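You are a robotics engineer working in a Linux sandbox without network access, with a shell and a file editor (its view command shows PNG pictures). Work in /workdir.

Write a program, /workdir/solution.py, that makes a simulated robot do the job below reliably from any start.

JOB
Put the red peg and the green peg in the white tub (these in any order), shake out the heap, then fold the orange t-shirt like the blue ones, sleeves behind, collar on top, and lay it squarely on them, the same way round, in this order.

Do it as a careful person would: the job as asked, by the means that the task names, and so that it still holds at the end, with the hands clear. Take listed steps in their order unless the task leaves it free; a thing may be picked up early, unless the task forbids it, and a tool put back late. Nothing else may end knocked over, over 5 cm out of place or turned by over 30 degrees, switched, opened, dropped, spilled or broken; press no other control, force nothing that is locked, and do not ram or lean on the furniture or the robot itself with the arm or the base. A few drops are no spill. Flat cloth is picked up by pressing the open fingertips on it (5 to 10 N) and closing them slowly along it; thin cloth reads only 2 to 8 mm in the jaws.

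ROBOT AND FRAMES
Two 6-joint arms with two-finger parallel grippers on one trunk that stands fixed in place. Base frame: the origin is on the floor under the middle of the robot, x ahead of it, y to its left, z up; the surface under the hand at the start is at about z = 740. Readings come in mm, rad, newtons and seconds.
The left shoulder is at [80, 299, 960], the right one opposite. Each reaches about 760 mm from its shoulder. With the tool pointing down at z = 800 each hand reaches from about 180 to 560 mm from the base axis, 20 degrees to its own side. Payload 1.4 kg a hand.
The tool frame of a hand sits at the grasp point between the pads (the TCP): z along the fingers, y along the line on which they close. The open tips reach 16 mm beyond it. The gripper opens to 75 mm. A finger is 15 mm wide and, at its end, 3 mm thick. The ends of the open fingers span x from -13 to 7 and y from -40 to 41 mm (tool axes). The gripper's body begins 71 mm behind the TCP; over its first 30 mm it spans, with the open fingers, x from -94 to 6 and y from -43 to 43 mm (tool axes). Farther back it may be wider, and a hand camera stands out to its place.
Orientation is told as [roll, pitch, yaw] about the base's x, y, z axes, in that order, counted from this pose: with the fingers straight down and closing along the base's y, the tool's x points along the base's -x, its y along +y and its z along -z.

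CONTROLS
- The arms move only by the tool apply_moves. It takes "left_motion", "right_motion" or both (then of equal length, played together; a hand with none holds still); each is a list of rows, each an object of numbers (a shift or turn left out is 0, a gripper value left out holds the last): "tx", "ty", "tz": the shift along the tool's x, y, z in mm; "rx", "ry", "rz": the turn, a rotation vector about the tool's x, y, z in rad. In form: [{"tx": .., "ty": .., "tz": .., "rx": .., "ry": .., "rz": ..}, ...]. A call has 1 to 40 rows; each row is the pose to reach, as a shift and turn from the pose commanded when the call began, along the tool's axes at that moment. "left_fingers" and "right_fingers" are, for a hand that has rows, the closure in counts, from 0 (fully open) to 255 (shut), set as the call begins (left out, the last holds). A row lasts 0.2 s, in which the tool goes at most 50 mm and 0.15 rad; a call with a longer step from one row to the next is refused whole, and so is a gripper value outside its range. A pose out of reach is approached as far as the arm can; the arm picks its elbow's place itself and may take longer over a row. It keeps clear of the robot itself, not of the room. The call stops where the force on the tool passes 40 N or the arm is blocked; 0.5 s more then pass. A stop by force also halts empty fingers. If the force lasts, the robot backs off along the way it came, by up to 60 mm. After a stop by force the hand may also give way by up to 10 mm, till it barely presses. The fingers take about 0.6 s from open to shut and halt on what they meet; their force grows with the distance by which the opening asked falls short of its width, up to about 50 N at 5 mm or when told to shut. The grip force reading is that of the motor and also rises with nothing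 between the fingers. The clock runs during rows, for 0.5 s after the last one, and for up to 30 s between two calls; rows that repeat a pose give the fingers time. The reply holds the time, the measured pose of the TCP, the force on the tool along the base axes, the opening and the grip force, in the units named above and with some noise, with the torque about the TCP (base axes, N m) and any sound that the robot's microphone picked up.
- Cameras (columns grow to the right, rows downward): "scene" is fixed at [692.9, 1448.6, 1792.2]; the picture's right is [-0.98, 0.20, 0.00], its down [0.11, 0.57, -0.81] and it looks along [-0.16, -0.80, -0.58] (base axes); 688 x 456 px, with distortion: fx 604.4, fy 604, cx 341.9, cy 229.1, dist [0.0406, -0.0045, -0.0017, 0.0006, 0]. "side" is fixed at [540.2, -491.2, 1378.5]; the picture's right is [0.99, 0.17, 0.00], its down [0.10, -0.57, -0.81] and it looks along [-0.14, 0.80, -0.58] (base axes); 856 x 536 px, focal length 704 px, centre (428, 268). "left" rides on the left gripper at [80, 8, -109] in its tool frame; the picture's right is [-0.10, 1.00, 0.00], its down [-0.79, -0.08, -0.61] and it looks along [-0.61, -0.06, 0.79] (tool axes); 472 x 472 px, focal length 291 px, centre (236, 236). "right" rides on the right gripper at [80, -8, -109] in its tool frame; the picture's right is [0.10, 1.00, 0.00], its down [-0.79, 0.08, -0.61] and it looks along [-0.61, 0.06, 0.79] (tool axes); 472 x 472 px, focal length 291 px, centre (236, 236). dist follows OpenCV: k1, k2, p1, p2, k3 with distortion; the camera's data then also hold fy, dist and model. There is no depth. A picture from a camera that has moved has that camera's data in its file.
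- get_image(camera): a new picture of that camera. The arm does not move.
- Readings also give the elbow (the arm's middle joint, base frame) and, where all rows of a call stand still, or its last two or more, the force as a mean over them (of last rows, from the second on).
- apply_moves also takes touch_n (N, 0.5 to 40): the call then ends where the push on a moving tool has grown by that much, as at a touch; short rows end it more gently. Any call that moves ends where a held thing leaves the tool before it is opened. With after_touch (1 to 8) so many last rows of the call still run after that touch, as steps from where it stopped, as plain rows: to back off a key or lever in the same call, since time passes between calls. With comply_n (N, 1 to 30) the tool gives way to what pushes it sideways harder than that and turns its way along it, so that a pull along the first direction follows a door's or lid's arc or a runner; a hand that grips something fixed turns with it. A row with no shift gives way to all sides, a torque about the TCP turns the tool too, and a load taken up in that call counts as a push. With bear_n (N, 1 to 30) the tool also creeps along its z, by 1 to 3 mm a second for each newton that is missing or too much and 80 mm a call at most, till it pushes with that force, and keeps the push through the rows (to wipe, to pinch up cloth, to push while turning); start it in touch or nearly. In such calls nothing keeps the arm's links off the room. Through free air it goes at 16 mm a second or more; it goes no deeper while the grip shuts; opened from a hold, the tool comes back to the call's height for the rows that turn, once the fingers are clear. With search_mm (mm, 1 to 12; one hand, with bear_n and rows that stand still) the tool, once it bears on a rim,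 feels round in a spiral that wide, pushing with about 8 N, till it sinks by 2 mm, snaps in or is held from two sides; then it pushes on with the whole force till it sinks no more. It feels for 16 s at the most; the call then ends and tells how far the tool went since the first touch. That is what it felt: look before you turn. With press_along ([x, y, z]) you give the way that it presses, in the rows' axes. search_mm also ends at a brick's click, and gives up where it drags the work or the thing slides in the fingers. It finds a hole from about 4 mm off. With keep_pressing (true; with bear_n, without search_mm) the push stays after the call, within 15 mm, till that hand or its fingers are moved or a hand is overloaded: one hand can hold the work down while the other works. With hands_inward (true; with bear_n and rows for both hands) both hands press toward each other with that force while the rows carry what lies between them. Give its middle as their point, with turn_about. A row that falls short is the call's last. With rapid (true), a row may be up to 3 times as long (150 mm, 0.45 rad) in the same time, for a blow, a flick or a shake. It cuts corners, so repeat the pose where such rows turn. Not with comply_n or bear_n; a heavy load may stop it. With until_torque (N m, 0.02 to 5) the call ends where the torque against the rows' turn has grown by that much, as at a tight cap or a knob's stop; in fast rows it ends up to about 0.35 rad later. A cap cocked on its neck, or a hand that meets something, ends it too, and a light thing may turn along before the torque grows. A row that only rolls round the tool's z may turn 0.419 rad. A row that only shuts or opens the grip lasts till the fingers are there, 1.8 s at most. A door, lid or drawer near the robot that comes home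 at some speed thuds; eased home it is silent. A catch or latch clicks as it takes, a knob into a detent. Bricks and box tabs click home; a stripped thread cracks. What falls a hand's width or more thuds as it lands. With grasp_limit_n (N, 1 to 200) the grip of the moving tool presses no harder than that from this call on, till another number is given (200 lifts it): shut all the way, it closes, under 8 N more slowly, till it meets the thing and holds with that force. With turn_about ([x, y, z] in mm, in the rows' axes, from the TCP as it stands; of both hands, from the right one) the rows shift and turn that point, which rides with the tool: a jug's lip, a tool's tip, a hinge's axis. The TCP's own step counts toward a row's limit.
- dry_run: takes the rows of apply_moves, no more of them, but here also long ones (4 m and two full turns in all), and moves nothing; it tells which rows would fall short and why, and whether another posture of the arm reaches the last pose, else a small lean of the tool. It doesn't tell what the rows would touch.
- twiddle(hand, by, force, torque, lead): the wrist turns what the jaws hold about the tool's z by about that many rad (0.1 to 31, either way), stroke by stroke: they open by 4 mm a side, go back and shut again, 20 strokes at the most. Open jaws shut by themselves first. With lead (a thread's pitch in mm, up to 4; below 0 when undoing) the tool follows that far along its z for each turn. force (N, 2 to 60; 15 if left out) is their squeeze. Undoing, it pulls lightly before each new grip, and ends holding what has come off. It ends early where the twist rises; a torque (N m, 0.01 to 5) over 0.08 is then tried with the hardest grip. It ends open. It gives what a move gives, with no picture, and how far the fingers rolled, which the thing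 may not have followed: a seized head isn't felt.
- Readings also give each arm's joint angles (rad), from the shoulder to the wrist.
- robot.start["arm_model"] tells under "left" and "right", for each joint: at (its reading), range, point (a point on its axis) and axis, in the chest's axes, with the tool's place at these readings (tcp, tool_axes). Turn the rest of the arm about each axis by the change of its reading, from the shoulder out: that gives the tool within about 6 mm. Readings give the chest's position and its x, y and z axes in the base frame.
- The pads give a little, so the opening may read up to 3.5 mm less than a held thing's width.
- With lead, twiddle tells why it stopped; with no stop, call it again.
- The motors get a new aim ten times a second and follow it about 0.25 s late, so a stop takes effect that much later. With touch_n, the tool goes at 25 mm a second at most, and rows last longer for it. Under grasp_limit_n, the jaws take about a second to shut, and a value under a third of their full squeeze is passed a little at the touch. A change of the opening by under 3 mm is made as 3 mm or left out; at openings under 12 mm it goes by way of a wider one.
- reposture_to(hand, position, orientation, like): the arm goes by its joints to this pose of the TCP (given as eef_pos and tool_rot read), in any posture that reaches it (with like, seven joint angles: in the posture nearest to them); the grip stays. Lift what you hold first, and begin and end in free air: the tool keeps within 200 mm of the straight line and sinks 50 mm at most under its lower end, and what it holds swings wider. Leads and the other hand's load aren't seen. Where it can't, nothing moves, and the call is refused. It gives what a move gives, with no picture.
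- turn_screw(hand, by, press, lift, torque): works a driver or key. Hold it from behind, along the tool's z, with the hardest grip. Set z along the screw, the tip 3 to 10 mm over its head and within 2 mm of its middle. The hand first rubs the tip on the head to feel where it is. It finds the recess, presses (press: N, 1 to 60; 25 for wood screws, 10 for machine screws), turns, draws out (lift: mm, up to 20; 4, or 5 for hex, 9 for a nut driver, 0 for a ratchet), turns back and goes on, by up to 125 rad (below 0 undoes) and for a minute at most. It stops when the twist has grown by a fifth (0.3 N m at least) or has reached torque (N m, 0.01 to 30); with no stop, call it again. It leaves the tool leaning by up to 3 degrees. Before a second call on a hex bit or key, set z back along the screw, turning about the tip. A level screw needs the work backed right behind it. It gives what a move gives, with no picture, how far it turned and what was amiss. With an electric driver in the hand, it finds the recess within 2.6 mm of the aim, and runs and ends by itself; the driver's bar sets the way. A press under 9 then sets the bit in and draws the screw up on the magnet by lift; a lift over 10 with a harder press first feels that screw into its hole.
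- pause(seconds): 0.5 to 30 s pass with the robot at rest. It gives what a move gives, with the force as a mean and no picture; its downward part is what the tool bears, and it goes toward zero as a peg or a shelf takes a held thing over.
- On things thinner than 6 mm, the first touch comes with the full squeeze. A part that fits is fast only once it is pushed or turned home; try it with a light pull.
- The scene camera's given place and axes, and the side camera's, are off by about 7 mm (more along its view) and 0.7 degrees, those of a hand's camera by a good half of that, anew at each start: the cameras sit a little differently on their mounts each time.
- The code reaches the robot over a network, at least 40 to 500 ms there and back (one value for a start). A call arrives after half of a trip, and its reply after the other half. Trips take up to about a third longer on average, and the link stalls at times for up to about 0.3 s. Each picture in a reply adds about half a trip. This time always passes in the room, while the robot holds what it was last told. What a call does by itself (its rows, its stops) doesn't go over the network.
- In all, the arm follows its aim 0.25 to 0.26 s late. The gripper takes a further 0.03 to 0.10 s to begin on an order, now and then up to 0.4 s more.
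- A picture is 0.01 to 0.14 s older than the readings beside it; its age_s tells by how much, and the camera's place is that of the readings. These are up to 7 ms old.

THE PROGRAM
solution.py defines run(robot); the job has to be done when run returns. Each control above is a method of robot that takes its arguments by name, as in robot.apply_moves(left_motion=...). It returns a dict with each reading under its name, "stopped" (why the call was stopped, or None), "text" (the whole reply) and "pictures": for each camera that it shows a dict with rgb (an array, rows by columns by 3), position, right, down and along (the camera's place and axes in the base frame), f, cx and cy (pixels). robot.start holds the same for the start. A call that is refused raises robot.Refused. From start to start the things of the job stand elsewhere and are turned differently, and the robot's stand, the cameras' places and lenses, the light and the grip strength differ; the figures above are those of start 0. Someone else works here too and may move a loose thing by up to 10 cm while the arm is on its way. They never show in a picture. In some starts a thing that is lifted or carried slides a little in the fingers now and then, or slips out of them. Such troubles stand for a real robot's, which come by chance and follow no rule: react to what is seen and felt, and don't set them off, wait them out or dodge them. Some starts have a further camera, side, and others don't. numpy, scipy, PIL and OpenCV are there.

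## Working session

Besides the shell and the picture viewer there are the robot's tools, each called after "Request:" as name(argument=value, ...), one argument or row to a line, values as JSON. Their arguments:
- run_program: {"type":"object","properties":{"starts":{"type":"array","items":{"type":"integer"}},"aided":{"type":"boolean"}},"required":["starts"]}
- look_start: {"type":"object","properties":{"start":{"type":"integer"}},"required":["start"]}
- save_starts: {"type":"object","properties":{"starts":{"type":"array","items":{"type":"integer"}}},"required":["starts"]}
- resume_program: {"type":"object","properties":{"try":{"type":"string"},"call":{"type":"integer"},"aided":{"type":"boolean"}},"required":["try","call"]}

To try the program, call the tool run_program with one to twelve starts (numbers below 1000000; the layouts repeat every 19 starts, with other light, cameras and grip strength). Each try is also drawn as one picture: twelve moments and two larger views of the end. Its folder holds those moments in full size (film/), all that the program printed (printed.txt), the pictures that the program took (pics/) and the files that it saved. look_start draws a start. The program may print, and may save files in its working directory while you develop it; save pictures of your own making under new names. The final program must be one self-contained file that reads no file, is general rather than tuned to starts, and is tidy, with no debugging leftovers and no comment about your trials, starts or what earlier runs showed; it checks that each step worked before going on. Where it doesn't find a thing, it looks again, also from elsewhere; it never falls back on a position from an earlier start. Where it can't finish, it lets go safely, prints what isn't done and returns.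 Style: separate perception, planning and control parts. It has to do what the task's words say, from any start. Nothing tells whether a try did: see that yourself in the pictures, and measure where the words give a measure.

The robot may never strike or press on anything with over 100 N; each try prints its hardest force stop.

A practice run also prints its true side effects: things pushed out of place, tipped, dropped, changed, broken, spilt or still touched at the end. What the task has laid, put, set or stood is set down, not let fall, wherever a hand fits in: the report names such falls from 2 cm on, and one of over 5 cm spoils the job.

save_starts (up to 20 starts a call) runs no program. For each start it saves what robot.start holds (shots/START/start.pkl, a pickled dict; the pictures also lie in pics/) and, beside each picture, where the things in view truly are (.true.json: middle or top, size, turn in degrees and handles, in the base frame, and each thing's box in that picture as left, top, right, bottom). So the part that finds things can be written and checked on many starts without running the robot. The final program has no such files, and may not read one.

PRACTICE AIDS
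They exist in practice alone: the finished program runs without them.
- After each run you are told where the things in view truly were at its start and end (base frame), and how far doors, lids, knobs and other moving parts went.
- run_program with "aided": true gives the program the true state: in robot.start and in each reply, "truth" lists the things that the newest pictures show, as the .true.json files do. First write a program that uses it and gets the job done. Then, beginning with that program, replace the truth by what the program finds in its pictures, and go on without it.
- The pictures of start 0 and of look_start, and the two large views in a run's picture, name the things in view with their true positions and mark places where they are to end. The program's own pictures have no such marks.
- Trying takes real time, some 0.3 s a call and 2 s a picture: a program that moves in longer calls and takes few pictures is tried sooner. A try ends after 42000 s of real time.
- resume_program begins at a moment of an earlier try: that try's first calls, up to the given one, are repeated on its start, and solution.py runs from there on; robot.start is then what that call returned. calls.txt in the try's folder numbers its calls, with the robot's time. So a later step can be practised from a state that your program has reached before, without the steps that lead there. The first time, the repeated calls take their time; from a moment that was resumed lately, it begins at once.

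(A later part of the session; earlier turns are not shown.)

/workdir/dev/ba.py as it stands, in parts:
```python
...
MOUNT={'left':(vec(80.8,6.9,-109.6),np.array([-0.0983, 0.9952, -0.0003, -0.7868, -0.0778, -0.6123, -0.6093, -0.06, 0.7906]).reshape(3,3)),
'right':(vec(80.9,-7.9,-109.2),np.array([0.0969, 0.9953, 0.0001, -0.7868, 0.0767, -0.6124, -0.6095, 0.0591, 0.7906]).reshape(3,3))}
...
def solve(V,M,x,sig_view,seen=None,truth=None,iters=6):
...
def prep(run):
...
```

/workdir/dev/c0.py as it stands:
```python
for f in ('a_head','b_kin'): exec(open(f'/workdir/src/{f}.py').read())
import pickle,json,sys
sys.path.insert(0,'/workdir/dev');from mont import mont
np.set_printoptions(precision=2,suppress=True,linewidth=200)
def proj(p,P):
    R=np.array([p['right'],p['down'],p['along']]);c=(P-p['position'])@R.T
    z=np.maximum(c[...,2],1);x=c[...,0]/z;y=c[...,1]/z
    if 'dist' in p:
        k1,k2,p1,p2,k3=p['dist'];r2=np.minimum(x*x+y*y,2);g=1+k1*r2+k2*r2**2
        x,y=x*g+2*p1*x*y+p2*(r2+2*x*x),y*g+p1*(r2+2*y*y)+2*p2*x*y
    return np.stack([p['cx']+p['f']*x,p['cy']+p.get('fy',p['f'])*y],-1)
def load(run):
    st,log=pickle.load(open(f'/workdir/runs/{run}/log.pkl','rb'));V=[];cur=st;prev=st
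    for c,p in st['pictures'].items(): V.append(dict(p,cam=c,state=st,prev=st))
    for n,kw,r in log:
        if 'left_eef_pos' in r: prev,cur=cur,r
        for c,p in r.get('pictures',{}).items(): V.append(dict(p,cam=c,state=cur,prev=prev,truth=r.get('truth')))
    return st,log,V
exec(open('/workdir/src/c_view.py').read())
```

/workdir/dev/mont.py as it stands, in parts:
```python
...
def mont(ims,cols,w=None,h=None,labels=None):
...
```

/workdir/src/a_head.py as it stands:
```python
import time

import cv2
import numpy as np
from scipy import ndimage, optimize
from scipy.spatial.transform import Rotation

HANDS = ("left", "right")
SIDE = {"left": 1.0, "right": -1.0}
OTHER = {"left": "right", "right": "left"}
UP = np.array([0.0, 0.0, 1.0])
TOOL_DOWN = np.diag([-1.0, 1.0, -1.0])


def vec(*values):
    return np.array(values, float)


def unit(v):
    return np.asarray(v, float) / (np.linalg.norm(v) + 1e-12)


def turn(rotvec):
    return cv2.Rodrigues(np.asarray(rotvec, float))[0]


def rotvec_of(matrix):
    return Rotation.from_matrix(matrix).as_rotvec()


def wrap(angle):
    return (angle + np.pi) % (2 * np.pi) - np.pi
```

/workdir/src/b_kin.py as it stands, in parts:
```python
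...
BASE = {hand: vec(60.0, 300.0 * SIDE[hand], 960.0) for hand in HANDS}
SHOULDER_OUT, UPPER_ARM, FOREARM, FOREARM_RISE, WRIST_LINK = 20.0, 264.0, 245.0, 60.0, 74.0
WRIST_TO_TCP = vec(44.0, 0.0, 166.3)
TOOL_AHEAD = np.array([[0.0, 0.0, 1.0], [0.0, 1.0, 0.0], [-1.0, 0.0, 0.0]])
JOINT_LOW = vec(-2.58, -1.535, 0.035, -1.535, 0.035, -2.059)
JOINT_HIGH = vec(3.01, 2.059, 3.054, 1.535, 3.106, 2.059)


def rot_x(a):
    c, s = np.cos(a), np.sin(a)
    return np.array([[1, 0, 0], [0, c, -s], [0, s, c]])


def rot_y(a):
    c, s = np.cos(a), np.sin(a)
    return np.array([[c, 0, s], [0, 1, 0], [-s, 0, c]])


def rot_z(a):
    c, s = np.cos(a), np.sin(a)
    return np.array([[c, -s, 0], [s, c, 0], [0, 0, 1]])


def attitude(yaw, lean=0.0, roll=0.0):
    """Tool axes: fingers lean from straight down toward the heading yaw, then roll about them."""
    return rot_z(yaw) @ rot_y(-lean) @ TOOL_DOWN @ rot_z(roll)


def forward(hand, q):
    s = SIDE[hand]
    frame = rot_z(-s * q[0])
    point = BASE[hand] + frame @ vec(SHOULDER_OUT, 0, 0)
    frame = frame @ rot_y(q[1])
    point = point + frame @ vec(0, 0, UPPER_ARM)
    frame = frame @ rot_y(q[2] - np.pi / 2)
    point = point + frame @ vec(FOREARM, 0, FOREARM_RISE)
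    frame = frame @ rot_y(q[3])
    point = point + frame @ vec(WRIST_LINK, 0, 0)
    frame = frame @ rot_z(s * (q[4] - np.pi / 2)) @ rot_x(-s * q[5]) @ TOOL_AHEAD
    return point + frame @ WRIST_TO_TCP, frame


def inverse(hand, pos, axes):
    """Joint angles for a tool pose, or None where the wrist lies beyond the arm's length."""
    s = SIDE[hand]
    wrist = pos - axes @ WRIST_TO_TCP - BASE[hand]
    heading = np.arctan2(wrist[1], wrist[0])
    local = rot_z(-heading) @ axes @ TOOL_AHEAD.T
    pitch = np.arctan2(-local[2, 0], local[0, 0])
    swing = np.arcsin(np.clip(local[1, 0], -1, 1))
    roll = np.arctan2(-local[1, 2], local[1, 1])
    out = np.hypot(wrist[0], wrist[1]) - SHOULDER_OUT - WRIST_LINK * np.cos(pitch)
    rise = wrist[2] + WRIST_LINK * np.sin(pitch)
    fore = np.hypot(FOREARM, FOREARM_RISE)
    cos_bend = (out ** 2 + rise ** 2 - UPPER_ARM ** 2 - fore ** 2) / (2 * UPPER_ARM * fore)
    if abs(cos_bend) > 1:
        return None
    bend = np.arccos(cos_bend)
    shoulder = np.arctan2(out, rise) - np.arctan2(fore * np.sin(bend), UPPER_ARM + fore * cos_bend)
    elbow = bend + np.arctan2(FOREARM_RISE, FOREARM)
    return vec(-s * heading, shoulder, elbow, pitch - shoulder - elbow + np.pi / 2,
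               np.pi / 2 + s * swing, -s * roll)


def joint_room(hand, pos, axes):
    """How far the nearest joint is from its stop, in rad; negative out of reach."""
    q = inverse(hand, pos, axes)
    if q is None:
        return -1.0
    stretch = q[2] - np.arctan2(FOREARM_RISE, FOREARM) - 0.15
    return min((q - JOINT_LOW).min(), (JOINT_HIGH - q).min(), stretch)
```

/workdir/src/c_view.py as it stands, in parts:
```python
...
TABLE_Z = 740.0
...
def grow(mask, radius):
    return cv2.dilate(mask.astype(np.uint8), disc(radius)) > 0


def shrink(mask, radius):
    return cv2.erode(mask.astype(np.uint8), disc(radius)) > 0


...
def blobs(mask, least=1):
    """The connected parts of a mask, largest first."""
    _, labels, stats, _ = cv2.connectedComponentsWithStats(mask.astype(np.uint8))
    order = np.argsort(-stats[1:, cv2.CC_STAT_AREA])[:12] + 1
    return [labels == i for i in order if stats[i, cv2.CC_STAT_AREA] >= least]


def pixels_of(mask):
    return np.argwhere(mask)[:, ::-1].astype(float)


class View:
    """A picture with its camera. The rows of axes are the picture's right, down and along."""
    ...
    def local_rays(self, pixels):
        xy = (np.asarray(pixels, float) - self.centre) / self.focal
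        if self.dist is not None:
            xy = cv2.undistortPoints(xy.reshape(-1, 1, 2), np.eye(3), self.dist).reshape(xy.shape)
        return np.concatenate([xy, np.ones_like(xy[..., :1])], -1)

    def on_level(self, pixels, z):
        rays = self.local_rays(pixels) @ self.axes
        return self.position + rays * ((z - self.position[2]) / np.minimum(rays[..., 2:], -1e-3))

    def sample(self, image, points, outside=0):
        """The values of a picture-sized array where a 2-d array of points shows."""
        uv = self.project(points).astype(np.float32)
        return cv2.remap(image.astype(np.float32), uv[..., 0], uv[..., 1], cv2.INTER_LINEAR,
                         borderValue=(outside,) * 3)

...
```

```bash
cd /workdir; python3 - <<'E'
s=open('src/b_kin.py').read()
a=s.index('def forward');b=s.index('def inverse')
s=s[:a]+'''def links(hand, q):
    """The shoulder, elbow, wrist bend, wrist centre, wrist motor and TCP, and the tool's axes."""
    s = SIDE[hand]
    heading = rot_z(-s * q[0])
    fore = heading @ rot_y(q[1] + q[2] - np.pi / 2)
    last = fore @ rot_y(q[3])
    axes = last @ rot_z(s * (q[4] - np.pi / 2)) @ rot_x(-s * q[5]) @ TOOL_AHEAD
    shoulder = BASE[hand] + heading[:, 0] * SHOULDER_OUT
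    elbow = shoulder + heading @ vec(np.sin(q[1]), 0, np.cos(q[1])) * UPPER_ARM
    bend = elbow + fore @ vec(FOREARM, 0, FOREARM_RISE)
    wrist = bend + last[:, 0] * WRIST_LINK
    return (shoulder, elbow, bend, wrist, wrist + last[:, 2] * 70, wrist + axes @ WRIST_TO_TCP), axes


def forward(hand, q):
    points, axes = links(hand, q)
    return points[-1], axes


'''+s[b:]
a=s.index('def joint_room')
s=s[:a]+'''def joint_room(q):
    """How far the nearest joint is from its stop, in rad; negative out of reach."""
    if q is None:
        return -1.0
    stretch = q[2] - np.arctan2(FOREARM_RISE, FOREARM) - 0.25
    return min((q - JOINT_LOW).min(), (JOINT_HIGH - q).min(), stretch)


def hull_spheres(hand, q):
    """Rows of x, y, z and radius that enclose the arm."""
    (shoulder, elbow, bend, wrist, motor, tcp), axes = links(hand, q)
    chain = np.vstack([np.linspace(shoulder, elbow, 5), np.linspace(elbow, bend, 6)[1:] + 15 * UP, bend, wrist, motor])
    return np.vstack([np.c_[chain, [45] * 10 + [45, 38, 42]],
                      np.c_[tcp + HAND_SPHERES[:, :3] @ axes.T, HAND_SPHERES[:, 3]]])


def arm_gap(q_left, q_right):
    a, b = hull_spheres("left", q_left), hull_spheres("right", q_right)
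    return (np.linalg.norm(a[:, None, :3] - b[None, :, :3], axis=-1) - a[:, None, 3] - b[None, :, 3]).min()
'''
s=s.replace('''JOINT_HIGH = vec(3.01, 2.059, 3.054, 1.535, 3.106, 2.059)
''','''JOINT_HIGH = vec(3.01, 2.059, 3.054, 1.535, 3.106, 2.059)
HAND_SPHERES = np.array([[-3, -18, 0, 16], [-3, 18, 0, 16], [-10, -22, -40, 26], [-10, 22, -40, 26],
                         [-18, -25, -85, 32], [-18, 25, -85, 32], [-70, -25, -85, 32], [-70, 25, -85, 32],
                         [-44, 0, -125, 36], [25, 0, -125, 16], [55, 0, -120, 16], [85, 0, -115, 24]], float)
''')
open('src/b_kin.py','w').write(s)
E
cat > dev/t10.py <<'E'
__name__='x';exec(open('/workdir/dev/ba.py').read())
V,truth=prep('004_start5')
v={h:[w for w in V if w.camera==h][0] for h in HANDS}
X,Y=np.meshgrid(np.arange(720,130,-15.),np.arange(420,-420,-15.),indexing='ij');P=np.stack([X,Y,X*0+740],-1)
Wt=np.exp(-((X-410)/290)**6-((Y-20)/350)**6)
def cov(x):
    qs={};Q=[]
    for i,h in enumerate(HANDS):
        q=np.clip(x[6*i:6*i+6],JOINT_LOW+0.13,JOINT_HIGH-0.13);qs[h]=q;p,R=forward(h,q);w=v[h];w.position=p+R@MOUNT[h][0];w.axes=MOUNT[h][1]@R.T
        d=P-w.position;dist=np.linalg.norm(d,axis=-1);c=np.abs(d[...,2])/dist
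        Q.append(w.sample(~w.hidden,P)*np.clip((c-0.35)/0.45,0,1)*(d@w.axes[2]>0))
    return qs,Q
def cost(x):
    qs,Q=cov(x)
    return -((np.maximum(*Q)+0.1*np.minimum(*Q))*Wt).sum()/Wt.sum()+max(0,50-arm_gap(qs['left'],qs['right']))*0.01
rng=np.random.default_rng(0);ims=[]
for init in (((400,200,1000),-90,0,0),((330,170,1130),-50,28,-60),((330,200,1130),-10,28,60),((300,150,1010),-20,0,0)):
    p,a,l,r=init;D=np.radians
    x=np.concatenate([inverse(h,vec(p[0],p[1]*SIDE[h],p[2]),attitude(D(a)*SIDE[h],D(l),D(r)*SIDE[h])) for h in HANDS]);c=cost(x)
    for it in range(7000):
        y=x+rng.normal(size=12)*0.12*rng.random()*(rng.random(12)<0.4);y=np.clip(y,np.tile(JOINT_LOW+.13,2),np.tile(JOINT_HIGH-.13,2));cy=cost(y)
        if cy<c:x,c=y,cy
    qs,Q=cov(x);print(c,[(qs[h],forward(h,qs[h])[0],v[h].position) for h in HANDS],arm_gap(qs['left'],qs['right']))
    ims.append((np.dstack([Q[0],Q[1],Wt*0.5])*255).astype(np.uint8))
cv2.imwrite('view/a.png',mont(ims,4,400,300))
E
python3 dev/t10.py
```

```text
-1.0668752134108648 [(array([ 0.77, -0.45,  1.42,  1.4 ,  1.9 , -1.93]), array([ 293.58,  201.68, 1240.51]), array([ 271.7 ,  270.47, 1356.18])), (array([ 0.8 , -0.44,  1.37,  1.4 ,  1.91, -1.93]), array([ 291.14, -197.49, 1253.38]), array([ 267.97, -268.49, 1367.19]))] 254.1527803781189
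-1.0590266892514761 [(array([ 0.08, -0.27,  1.41,  1.4 ,  0.92,  1.93]), array([ 308.38,  144.95, 1230.09]), array([ 251.35,  154.24, 1353.58])), (array([ 0.14, -0.19,  1.32,  1.4 ,  0.91,  1.93]), array([ 321.16, -127.55, 1236.72]), array([ 263.85, -140.41, 1359.52]))] 238.9352911591069
-1.0649889553664074 [(array([ 0.95, -0.47,  1.51,  1.4 ,  1.97, -1.83]), array([ 275.31,  177.15, 1216.11]), array([ 261.5 ,  243.94, 1334.17])), (array([ 1.25, -0.04,  1.37,  1.4 ,  2.12, -1.93]), array([ 278.65,  -30.9 , 1166.37]), array([ 277.97,  -50.07, 1301.15]))] 62.483998558060165
-0.9020449420420987 [(array([ 0.51, -0.08,  1.66,  1.4 ,  1.39,  0.5 ]), array([ 247.49,  137.01, 1045.43]), array([ 161.44,  170.67, 1145.68])), (array([ 0.58,  0.03,  1.52,  1.4 ,  1.71, -0.49]), array([ 316.63, -185.  , 1049.55]), array([ 259.06, -257.11, 1149.64]))] 164.2675504241064
```

View /workdir/view/a.png

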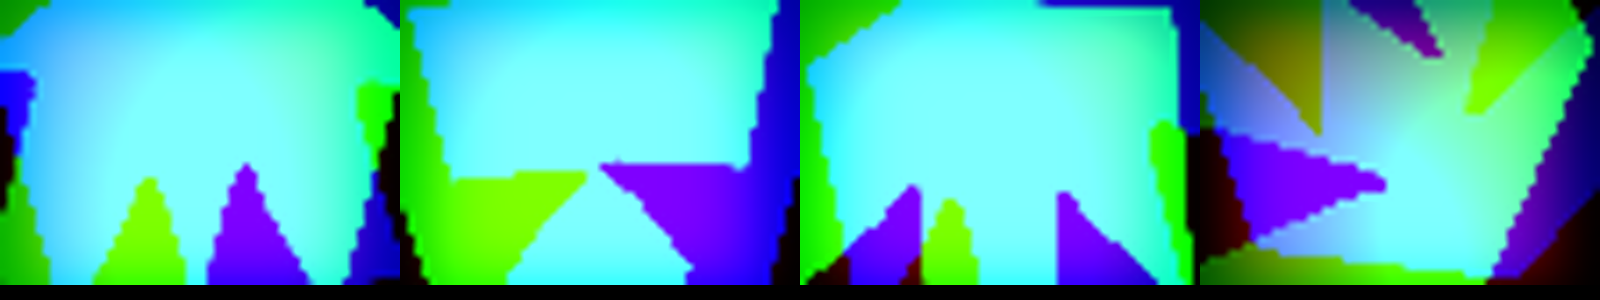

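```bash
cd /workdir; cat > src/d_calib.py <<'E'


# ---------------------------------------------------------------- perception: where the hands truly are
TIP = vec(1.0, 0.0, 16.0)
SEEN_TIP, SEEN_TIP_SPAN = vec(6.0, 0.0, 14.5), 78.6
CAMERA_PLACE = {"left": vec(80.8, 6.9, -109.6), "right": vec(80.9, -7.9, -109.2)}
CAMERA_AXES = {hand: Rotation.from_matrix([[-0.0976 * s, 0.9952, 0.0], [-0.7868, -0.0772 * s, -0.6124],
                                           [-0.6094, -0.0596 * s, 0.7906]]).as_matrix() for hand, s in SIDE.items()}


class ArmModel:
    """What lies between an arm's readings and its true pose: joint offsets, a shift and the camera's seat."""

    def __init__(self, hand):
        self.hand = hand
        self.offsets = np.zeros(6)
        self.shift = np.zeros(3)
        self.camera_place = CAMERA_PLACE[hand]
        self.hidden = None

    def pose(self, q):
        tcp, axes = forward(self.hand, q + self.offsets)
        return tcp + self.shift + axes @ TIP, axes

    def joints(self, tip, axes):
        q = inverse(self.hand, tip - self.shift - axes @ TIP, axes)
        return None if q is None else q - self.offsets

    def camera_pose(self, q):
        tcp, axes = forward(self.hand, q + self.offsets)
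        return tcp + self.shift + axes @ self.camera_place, CAMERA_AXES[self.hand] @ axes.T

    def view(self, picture, q):
        view = View(self.hand, picture)
        axes = view.axes.T @ CAMERA_AXES[self.hand]
        exact = inverse(self.hand, view.position - axes @ CAMERA_PLACE[self.hand], axes)
        view.joints = exact if exact is not None and np.abs(exact - q).max() < 0.2 else q
        self.correct(view)
        return view

    def correct(self, view, play=0.0):
        view.position, view.axes = self.camera_pose(view.joints + play)
        if self.hidden is not None:
            view.hidden = self.hidden

    def find_fingers(self, views):
        """The open fingers are what stays dark in all pictures; their tips tell where the camera sits."""
        light = np.percentile([view.rgb.max(-1) for view in views], 75, axis=0)
        level = (np.median(light[170:260, 200:270]) + np.percentile(light[230:300, 90:380], 12)) / 2
        dark = grow(shrink(light < level, 1), 1)
        dark[:165] = False
        dark[345:] = True
        dark = np.maximum.accumulate(blobs(dark)[0], axis=0)
        self.hidden = grow(dark, 3)
        tips = []
        for column in (110, 270):
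            finger = pixels_of(dark[:, column:column + 90])
            top = finger[:, 1].min()
            tips.append((finger[finger[:, 1] <= top + 2, 0].mean() + column, top))
        rays = views[0].local_rays(tips) @ CAMERA_AXES[self.hand]
        rays /= rays[:, 2:]
        place = SEEN_TIP - rays.mean(0) * SEEN_TIP_SPAN / (rays[1, 1] - rays[0, 1])
        if np.linalg.norm(place - CAMERA_PLACE[self.hand]) < 22:
            self.camera_place = place


class Grid:
    """A level raster seen from above: rows run toward the robot, columns to its right."""

    def __init__(self, x_range, y_range, step, z):
        self.step, self.corner = step, vec(x_range[1], y_range[1])
        x, y = np.meshgrid(np.arange(x_range[1], x_range[0], -step), np.arange(y_range[1], y_range[0], -step),
                           indexing="ij")
        self.points = np.stack([x, y, np.full(x.shape, z)], -1).astype(np.float32)
        self.shape = x.shape

    def to_table(self, pixels):
        return self.corner - np.asarray(pixels, float)[..., ::-1] * self.step

    def to_pixels(self, places):
        return ((self.corner - np.asarray(places, float)[..., :2]) / self.step)[..., ::-1]

    def fill(self, polygon):
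        mask = np.zeros(self.shape, np.uint8)
        return cv2.fillPoly(mask, [np.round(self.to_pixels(polygon) * 16).astype(np.int32)], 1, shift=4) > 0

    def read(self, image, places):
        pixels = self.to_pixels(places)
        return ndimage.map_coordinates(np.asarray(image, np.float32), [pixels[..., 1], pixels[..., 0]],
                                       order=1, mode="nearest")


def outline_of(mask):
    contours = cv2.findContours(mask.astype(np.uint8), cv2.RETR_EXTERNAL, cv2.CHAIN_APPROX_NONE)[0]
    return max(contours, key=cv2.contourArea)[:, 0].astype(float)


def whole_things(view, mask, z, areas):
    """Convex outlines, on the level z, of the parts of a mask that show whole and have an area in the range."""
    rim = grow(view.hidden, 2)
    rim[:2] = rim[-2:] = rim[:, :2] = rim[:, -2:] = True
    found = []
    for part in blobs(shrink(grow(mask, 2), 2) & ~view.hidden, 15):
        hull = cv2.convexHull(view.on_level(outline_of(part), z)[:, :2].astype(np.float32))[:, 0]
        x, y = hull.mean(0)
        if not (part & rim).any() and areas[0] < cv2.contourArea(hull) < areas[1] and 170 < x < 760 and abs(y) < 620:
            found.append(hull)
    return found


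class Calibration:
    """Fits both arm models so that all hand pictures agree, first on the things, then on the table's grain."""

    OFFSET_SPREAD = vec(0.004, 0.003, 0.003, 0.06, 0.06, 0.06)
    PLAY_SPREAD = vec(0.003, 0.0015, 0.0015, 0.003, 0.003, 0.003)
    TIP_SPREAD = 6.0
    PATCH = 20

    def __init__(self, models, views):
        self.models, self.views = models, views
        self.play = np.zeros((len(views), 6))
        self.grid = Grid((150, 820), (-560, 450), 2.0, TABLE_Z)

    def run(self):
        """Returns the share of grain patches that agree in the end."""
        for hand, model in self.models.items():
            model.find_fingers([view for view in self.views if view.camera == hand])
        self.place_views()
        things = []
        for _ in range(2):
            things = self.thing_pairs()
            self.adjust(things)
        agree = 0.0
        for reach in (14, 7, 4):
            grain = self.grain_pairs(reach)
            errors = self.adjust(things + grain)[len(things):]
            agree = float(np.mean(errors < 2.0)) if grain else 0.0
        return agree

    def place_views(self):
        for view, play in zip(self.views, self.play):
            self.models[view.camera].correct(view, play)

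    def ray(self, index, point):
        return self.views[index].axes @ (point - self.views[index].position)

    def thing_pairs(self):
        seen = {}
        for index, view in enumerate(self.views):
            colours = view.colours()
            heap = grow(shrink((colours.orange | colours.yellow) & (colours.light > 50), 2), 2)
            kinds = ((colours.red, 10, (500, 4000), 3), (colours.green, 10, (500, 4000), 3),
                     (heap, 35, (15e3, 9e4), 12), (colours.blue, 32, (3e4, 9e4), 8))
            for kind, (mask, height, areas, spread) in enumerate(kinds):
                for hull in whole_things(view, mask, TABLE_Z + height, areas)[:1]:
                    point = vec(*cv2.minAreaRect(hull)[0], TABLE_Z + height)
                    seen.setdefault((kind, point[2], spread), []).append((index, self.ray(index, point)))
        return [(a, b, ray_a, ray_b, z, np.eye(2) / (spread * np.sqrt(len(sights))))
                for (_, z, spread), sights in seen.items() for a, ray_a in sights for b, ray_b in sights if a < b]

    def grain(self, view):
        colours, points = view.colours(), self.grid.points
        bare = shrink(grow(colours.wood, 1) & ~view.hidden & (colours.light < 250), 5)
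        away = points - view.position
        sharp = (away ** 2).sum(-1) / np.abs(away[..., 2]) < 4.0 * view.focal[0]
        weight = ((view.sample(bare, points) > 0.99) & sharp).astype(np.float32)

        def smooth(image, along, across):
            spread = {"ksize": (0, 0), "sigmaX": along, "sigmaY": across}
            return cv2.GaussianBlur(image * weight, **spread) / (cv2.GaussianBlur(weight, **spread) + 1e-4)

        shade = view.sample(np.log(view.rgb.mean(-1) + 5), points)
        detail = smooth(shade, 1.5, 1.0) - smooth(shade, 7, 7)
        return np.clip(detail - 0.8 * smooth(detail, 10, 0.3), -0.025, 0.025) * weight, weight > 0

    def grain_pairs(self, reach):
        grains = [self.grain(view) for view in self.views]
        half, wide = self.PATCH, self.PATCH + reach
        pairs = []
        for row in range(wide, self.grid.shape[0] - wide, 28):
            for col in range(wide, self.grid.shape[1] - wide, 28):
                patch = np.s_[row - half:row + half + 1, col - half:col + half + 1]
                window = np.s_[row - wide:row + wide + 1, col - wide:col + wide + 1]
                seeing = [i for i, (_, valid) in enumerate(grains) if valid[patch].mean() > 0.8]
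                for a, b in itertools.combinations(seeing, 2):
                    peak = self.peak(cv2.matchTemplate(grains[b][0][window], grains[a][0][patch], cv2.TM_CCORR_NORMED))
                    if peak:
                        point = self.grid.points[row, col]
                        match = point - self.grid.step * vec(*(peak[0] - reach), 0)
                        pairs.append((a, b, self.ray(a, point), self.ray(b, match), TABLE_Z, peak[1]))
        return pairs

    @staticmethod
    def peak(scores):
        """The place of a clear best score, and a weight matrix from how sharp it is."""
        _, best, _, (j, i) = cv2.minMaxLoc(scores)
        if best < 0.55 or min(i, j) == 0 or max(i, j) == len(scores) - 1:
            return None
        s = scores[i - 1:i + 2, j - 1:j + 2].astype(float)
        mixed = (s[0, 2] + s[2, 0] - s[0, 0] - s[2, 2]) / 4
        curve = np.array([[2 * best - s[0, 1] - s[2, 1], mixed], [mixed, 2 * best - s[1, 0] - s[1, 2]]])
        if np.linalg.det(curve) < 1e-7:
            return None
        place = vec(i, j) + np.linalg.solve(curve, vec(s[2, 1] - s[0, 1], s[1, 2] - s[1, 0]) / 2)
        return place, np.linalg.cholesky(curve / (1.02 - best)).T

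    def adjust(self, pairs):
        """Robust least squares over the models and each picture's joint play; returns each pair's error."""
        if not pairs:
            return np.zeros(0)
        first, second, rays_a, rays_b, levels, weights = (np.array(column) for column in zip(*pairs))
        size = 18 + self.play.size
        for _ in range(8):
            poses = [self.nudged_poses(index) for index in range(len(self.views))]
            places, frames = np.array([p for p, _ in poses]), np.array([a for _, a in poses])
            a, height_a = self.landing(places[first], frames[first], rays_a, levels)
            b, height_b = self.landing(places[second], frames[second], rays_b, levels)
            height = height_a[:, :1] + height_b[:, :1]
            # Misses are scaled by the cameras' height, or shrinking the whole scene would lessen them.
            by_a = (a - b[:, :1]) * (height / (height_a + height_b[:, :1]))[..., None] @ weights.transpose(0, 2, 1)
            by_b = (a[:, :1] - b) * (height / (height_a[:, :1] + height_b))[..., None] @ weights.transpose(0, 2, 1)
            miss = by_a[:, 0]
            errors = np.linalg.norm(miss, axis=1)
            scaled = errors / max(2 * np.percentile(errors, 35), 1.0)
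            trust = 1 / np.sqrt(1 + scaled ** 2) / (1 + (scaled / 4) ** 2)
            slopes = np.zeros((len(pairs), size, 2))
            each = np.arange(len(pairs))[:, None]
            start = np.array([9 * HANDS.index(view.camera) for view in self.views])
            for index, nudged in ((first, by_a), (second, by_b)):
                slope = (nudged[:, 1:] - nudged[:, :1]) * 1e5 * trust[:, None, None]
                slopes[each, start[index, None] + np.arange(9)] += slope
                slopes[each, 18 + 6 * index[:, None] + np.arange(6)] += slope[:, :6]
            prior_slopes, prior_miss = self.priors(size)
            slopes = np.vstack([slopes.transpose(0, 2, 1).reshape(-1, size), prior_slopes])
            miss = np.r_[(miss * trust[:, None]).ravel(), prior_miss]
            step = -np.linalg.solve(slopes.T @ slopes, slopes.T @ miss)
            for model, change in zip(self.models.values(), step[:18].reshape(2, 9)):
                model.offsets, model.shift = model.offsets + change[:6], model.shift + change[6:]
            self.play += step[18:].reshape(-1, 6)
        self.place_views()
        return errors

    def nudged_poses(self, index):
        view = self.views[index]
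        nudges = np.vstack([np.zeros(9), 1e-5 * np.eye(9)])
        poses = [self.models[view.camera].camera_pose(view.joints + self.play[index] + n[:6]) for n in nudges]
        return np.array([p for p, _ in poses]) + nudges[:, 6:], np.array([a for _, a in poses])

    @staticmethod
    def landing(places, frames, rays, levels):
        ways = np.einsum("mi,mnij->mnj", rays, frames)
        heights = places[..., 2] - levels[:, None]
        return places[..., :2] - ways[..., :2] * (heights / ways[..., 2])[..., None], heights

    def priors(self, size):
        slopes, miss = np.zeros((size, size)), np.zeros(size)
        for at, (hand, model) in zip((0, 9), self.models.items()):
            slopes[at:at + 6, at:at + 6] = np.diag(1 / self.OFFSET_SPREAD)
            miss[at:at + 6] = model.offsets / self.OFFSET_SPREAD
            working = vec(420, 230 * SIDE[hand], 850)
            q = inverse(hand, working, TOOL_DOWN) + model.offsets
            tcp = forward(hand, q)[0]
            lever = np.array([forward(hand, q + n)[0] - tcp for n in 1e-5 * np.eye(6)]).T * 1e5
            slopes[at + 6:at + 9, at:at + 9] = np.c_[lever, np.eye(3)] / self.TIP_SPREAD
            miss[at + 6:at + 9] = (tcp + model.shift - working) / self.TIP_SPREAD
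        slopes[18:, 18:] = np.diag(np.tile(1 / self.PLAY_SPREAD, len(self.views)))
        miss[18:] = (self.play / self.PLAY_SPREAD).ravel()
        return slopes, miss
E
sed -i 's/^import time/import itertools/' src/a_head.py
echo "exec(open('/workdir/src/d_calib.py').read())" >> dev/c0.py
cat > dev/t11.py <<'E'
exec(open('/workdir/dev/c0.py').read())
import time
for s in sys.argv[1:]:
    st,log,W=load(f'004_start{s}');models={h:ArmModel(h) for h in HANDS}
    V={h:[models[h].view(w,np.delete(w['state'][h+'_joint angles'],2)) for w in W if w['cam']==h] for h in HANDS}
    t=time.time();ag=Calibration(models,[V[h][k] for h in HANDS for k in (0,1,2,7,8,9,10)]).run();t=time.time()-t
    tr={t['name'].split()[0]:np.array(t['centre']) for t in st['truth'] if 'centre' in t};o=''
    for h in HANDS:
        E=[]
        for v in V[h]:
            models[h].correct(v);c=v.colours()
            for n in ('red','green'):
                for hull in whole_things(v,getattr(c,n),750,(500,4000))[:1]: E.append(cv2.minAreaRect(hull)[0]-tr[n][:2])
        o+=f' {np.degrees(models[h].offsets[3:])} {models[h].shift.round(0)} {np.median(E,0).round(1)}'
    print(s,'%.2f %.1fs'%(ag,t),o)
d=pickle.load(open(f'/workdir/shots/7/start.pkl','rb'));v=View('scene',d['pictures']['scene'])
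print(v.on_level(np.array([[1297,682],[1540,580]])/2.5,919),v.on_level(np.array([[1277,722]])/2.5,860))
E
export OMP_NUM_THREADS=1 OPENBLAS_NUM_THREADS=1; python3 dev/t11.py 0 1 2 3 4 5 > /tmp/o1 & python3 dev/t11.py 6 8 9 10 11 12; wait; cat /tmp/o1
```

```text
6 0.99 6.2s  [2.75 0.3  0.14] [10. -3. -1.] [-3.6 -2.2] [-4.54 -2.11  1.71] [-16. -10.   2.] [-1.6 -0.5]
8 0.99 4.6s  [1.27 0.78 2.61] [ 6. -0. -1.] [-0.3  2.3] [ 2.06 -0.19 -1.23] [ 8.  2. -2.] [2.9 2.1]
9 1.00 4.6s  [ 3.02  2.62 -1.71] [14. -5. -3.] [1.8 1.9] [ 4.8   3.08 -1.67] [16.  8. -4.] [2.5 1.6]
10 1.00 4.1s  [ 2.04 -3.09 -2.11] [14.  9. -0.] [2.  0.7] [ 3.37  3.47 -3.32] [ 9. 12. -3.] [5.4 1.4]
11 1.00 4.4s  [ 1.36 -1.58  1.3 ] [ 8.  4. -2.] [ 1.9 -2.1] [ 0.24 -0.02  2.8 ] [-1. -1. -1.] [2.9 1.7]
12 0.99 4.4s  [-5.39 -1.87  1.  ] [-21.   8.   3.] [1.7 2.5] [-1.01 -0.16  1.16] [-5.  0.  1.] [2.2 1.5]
[[216.1  441.34 919.  ]
 [  0.91 440.24 919.  ]] [[210.05 441.34 860.  ]]
0 1.00 6.4s  [-1.41  1.43 -0.44] [-5.  1.  1.] [1.  4.1] [ 3.93  1.35 -2.61] [15.  5. -2.] [4.7 5.7]
1 0.99 4.3s  [ 0.98 -0.87  3.75] [6. 5. 0.] [-0.3  0.5] [ 0.39 -0.69  0.26] [ 1. -2.  1.] [3.6 1.4]
2 1.00 4.5s  [-0.36 -2.6   1.94] [ 2.  9. -1.] [2.6 1. ] [ 3.1   0.08 -1.25] [10.  4. -3.] [5.2 5.5]
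3 1.00 4.3s  [ 2.35  1.44 -0.49] [ 9. -3. -1.] [-1.4  1.9] [ 2.96  0.9  -1.28] [12.  3. -4.] [0.3 2. ]
4 1.00 4.5s  [2.19 0.62 5.69] [11.  4. -2.] [-0.   0.5] [2.05 1.45 1.77] [ 6.  2. -0.] [ 2.7 -0.3]
5 1.00 4.4s  [ 3.48  0.29 -3.3 ] [16. -4. -1.] [-1.8 -0.9] [-1.4   0.17 -0.21] [-7. -2.  3.] [1.9 2.2]
[[216.1  441.34 919.  ]
 [  0.91 440.24 919.  ]] [[210.05 441.34 860.  ]]
```

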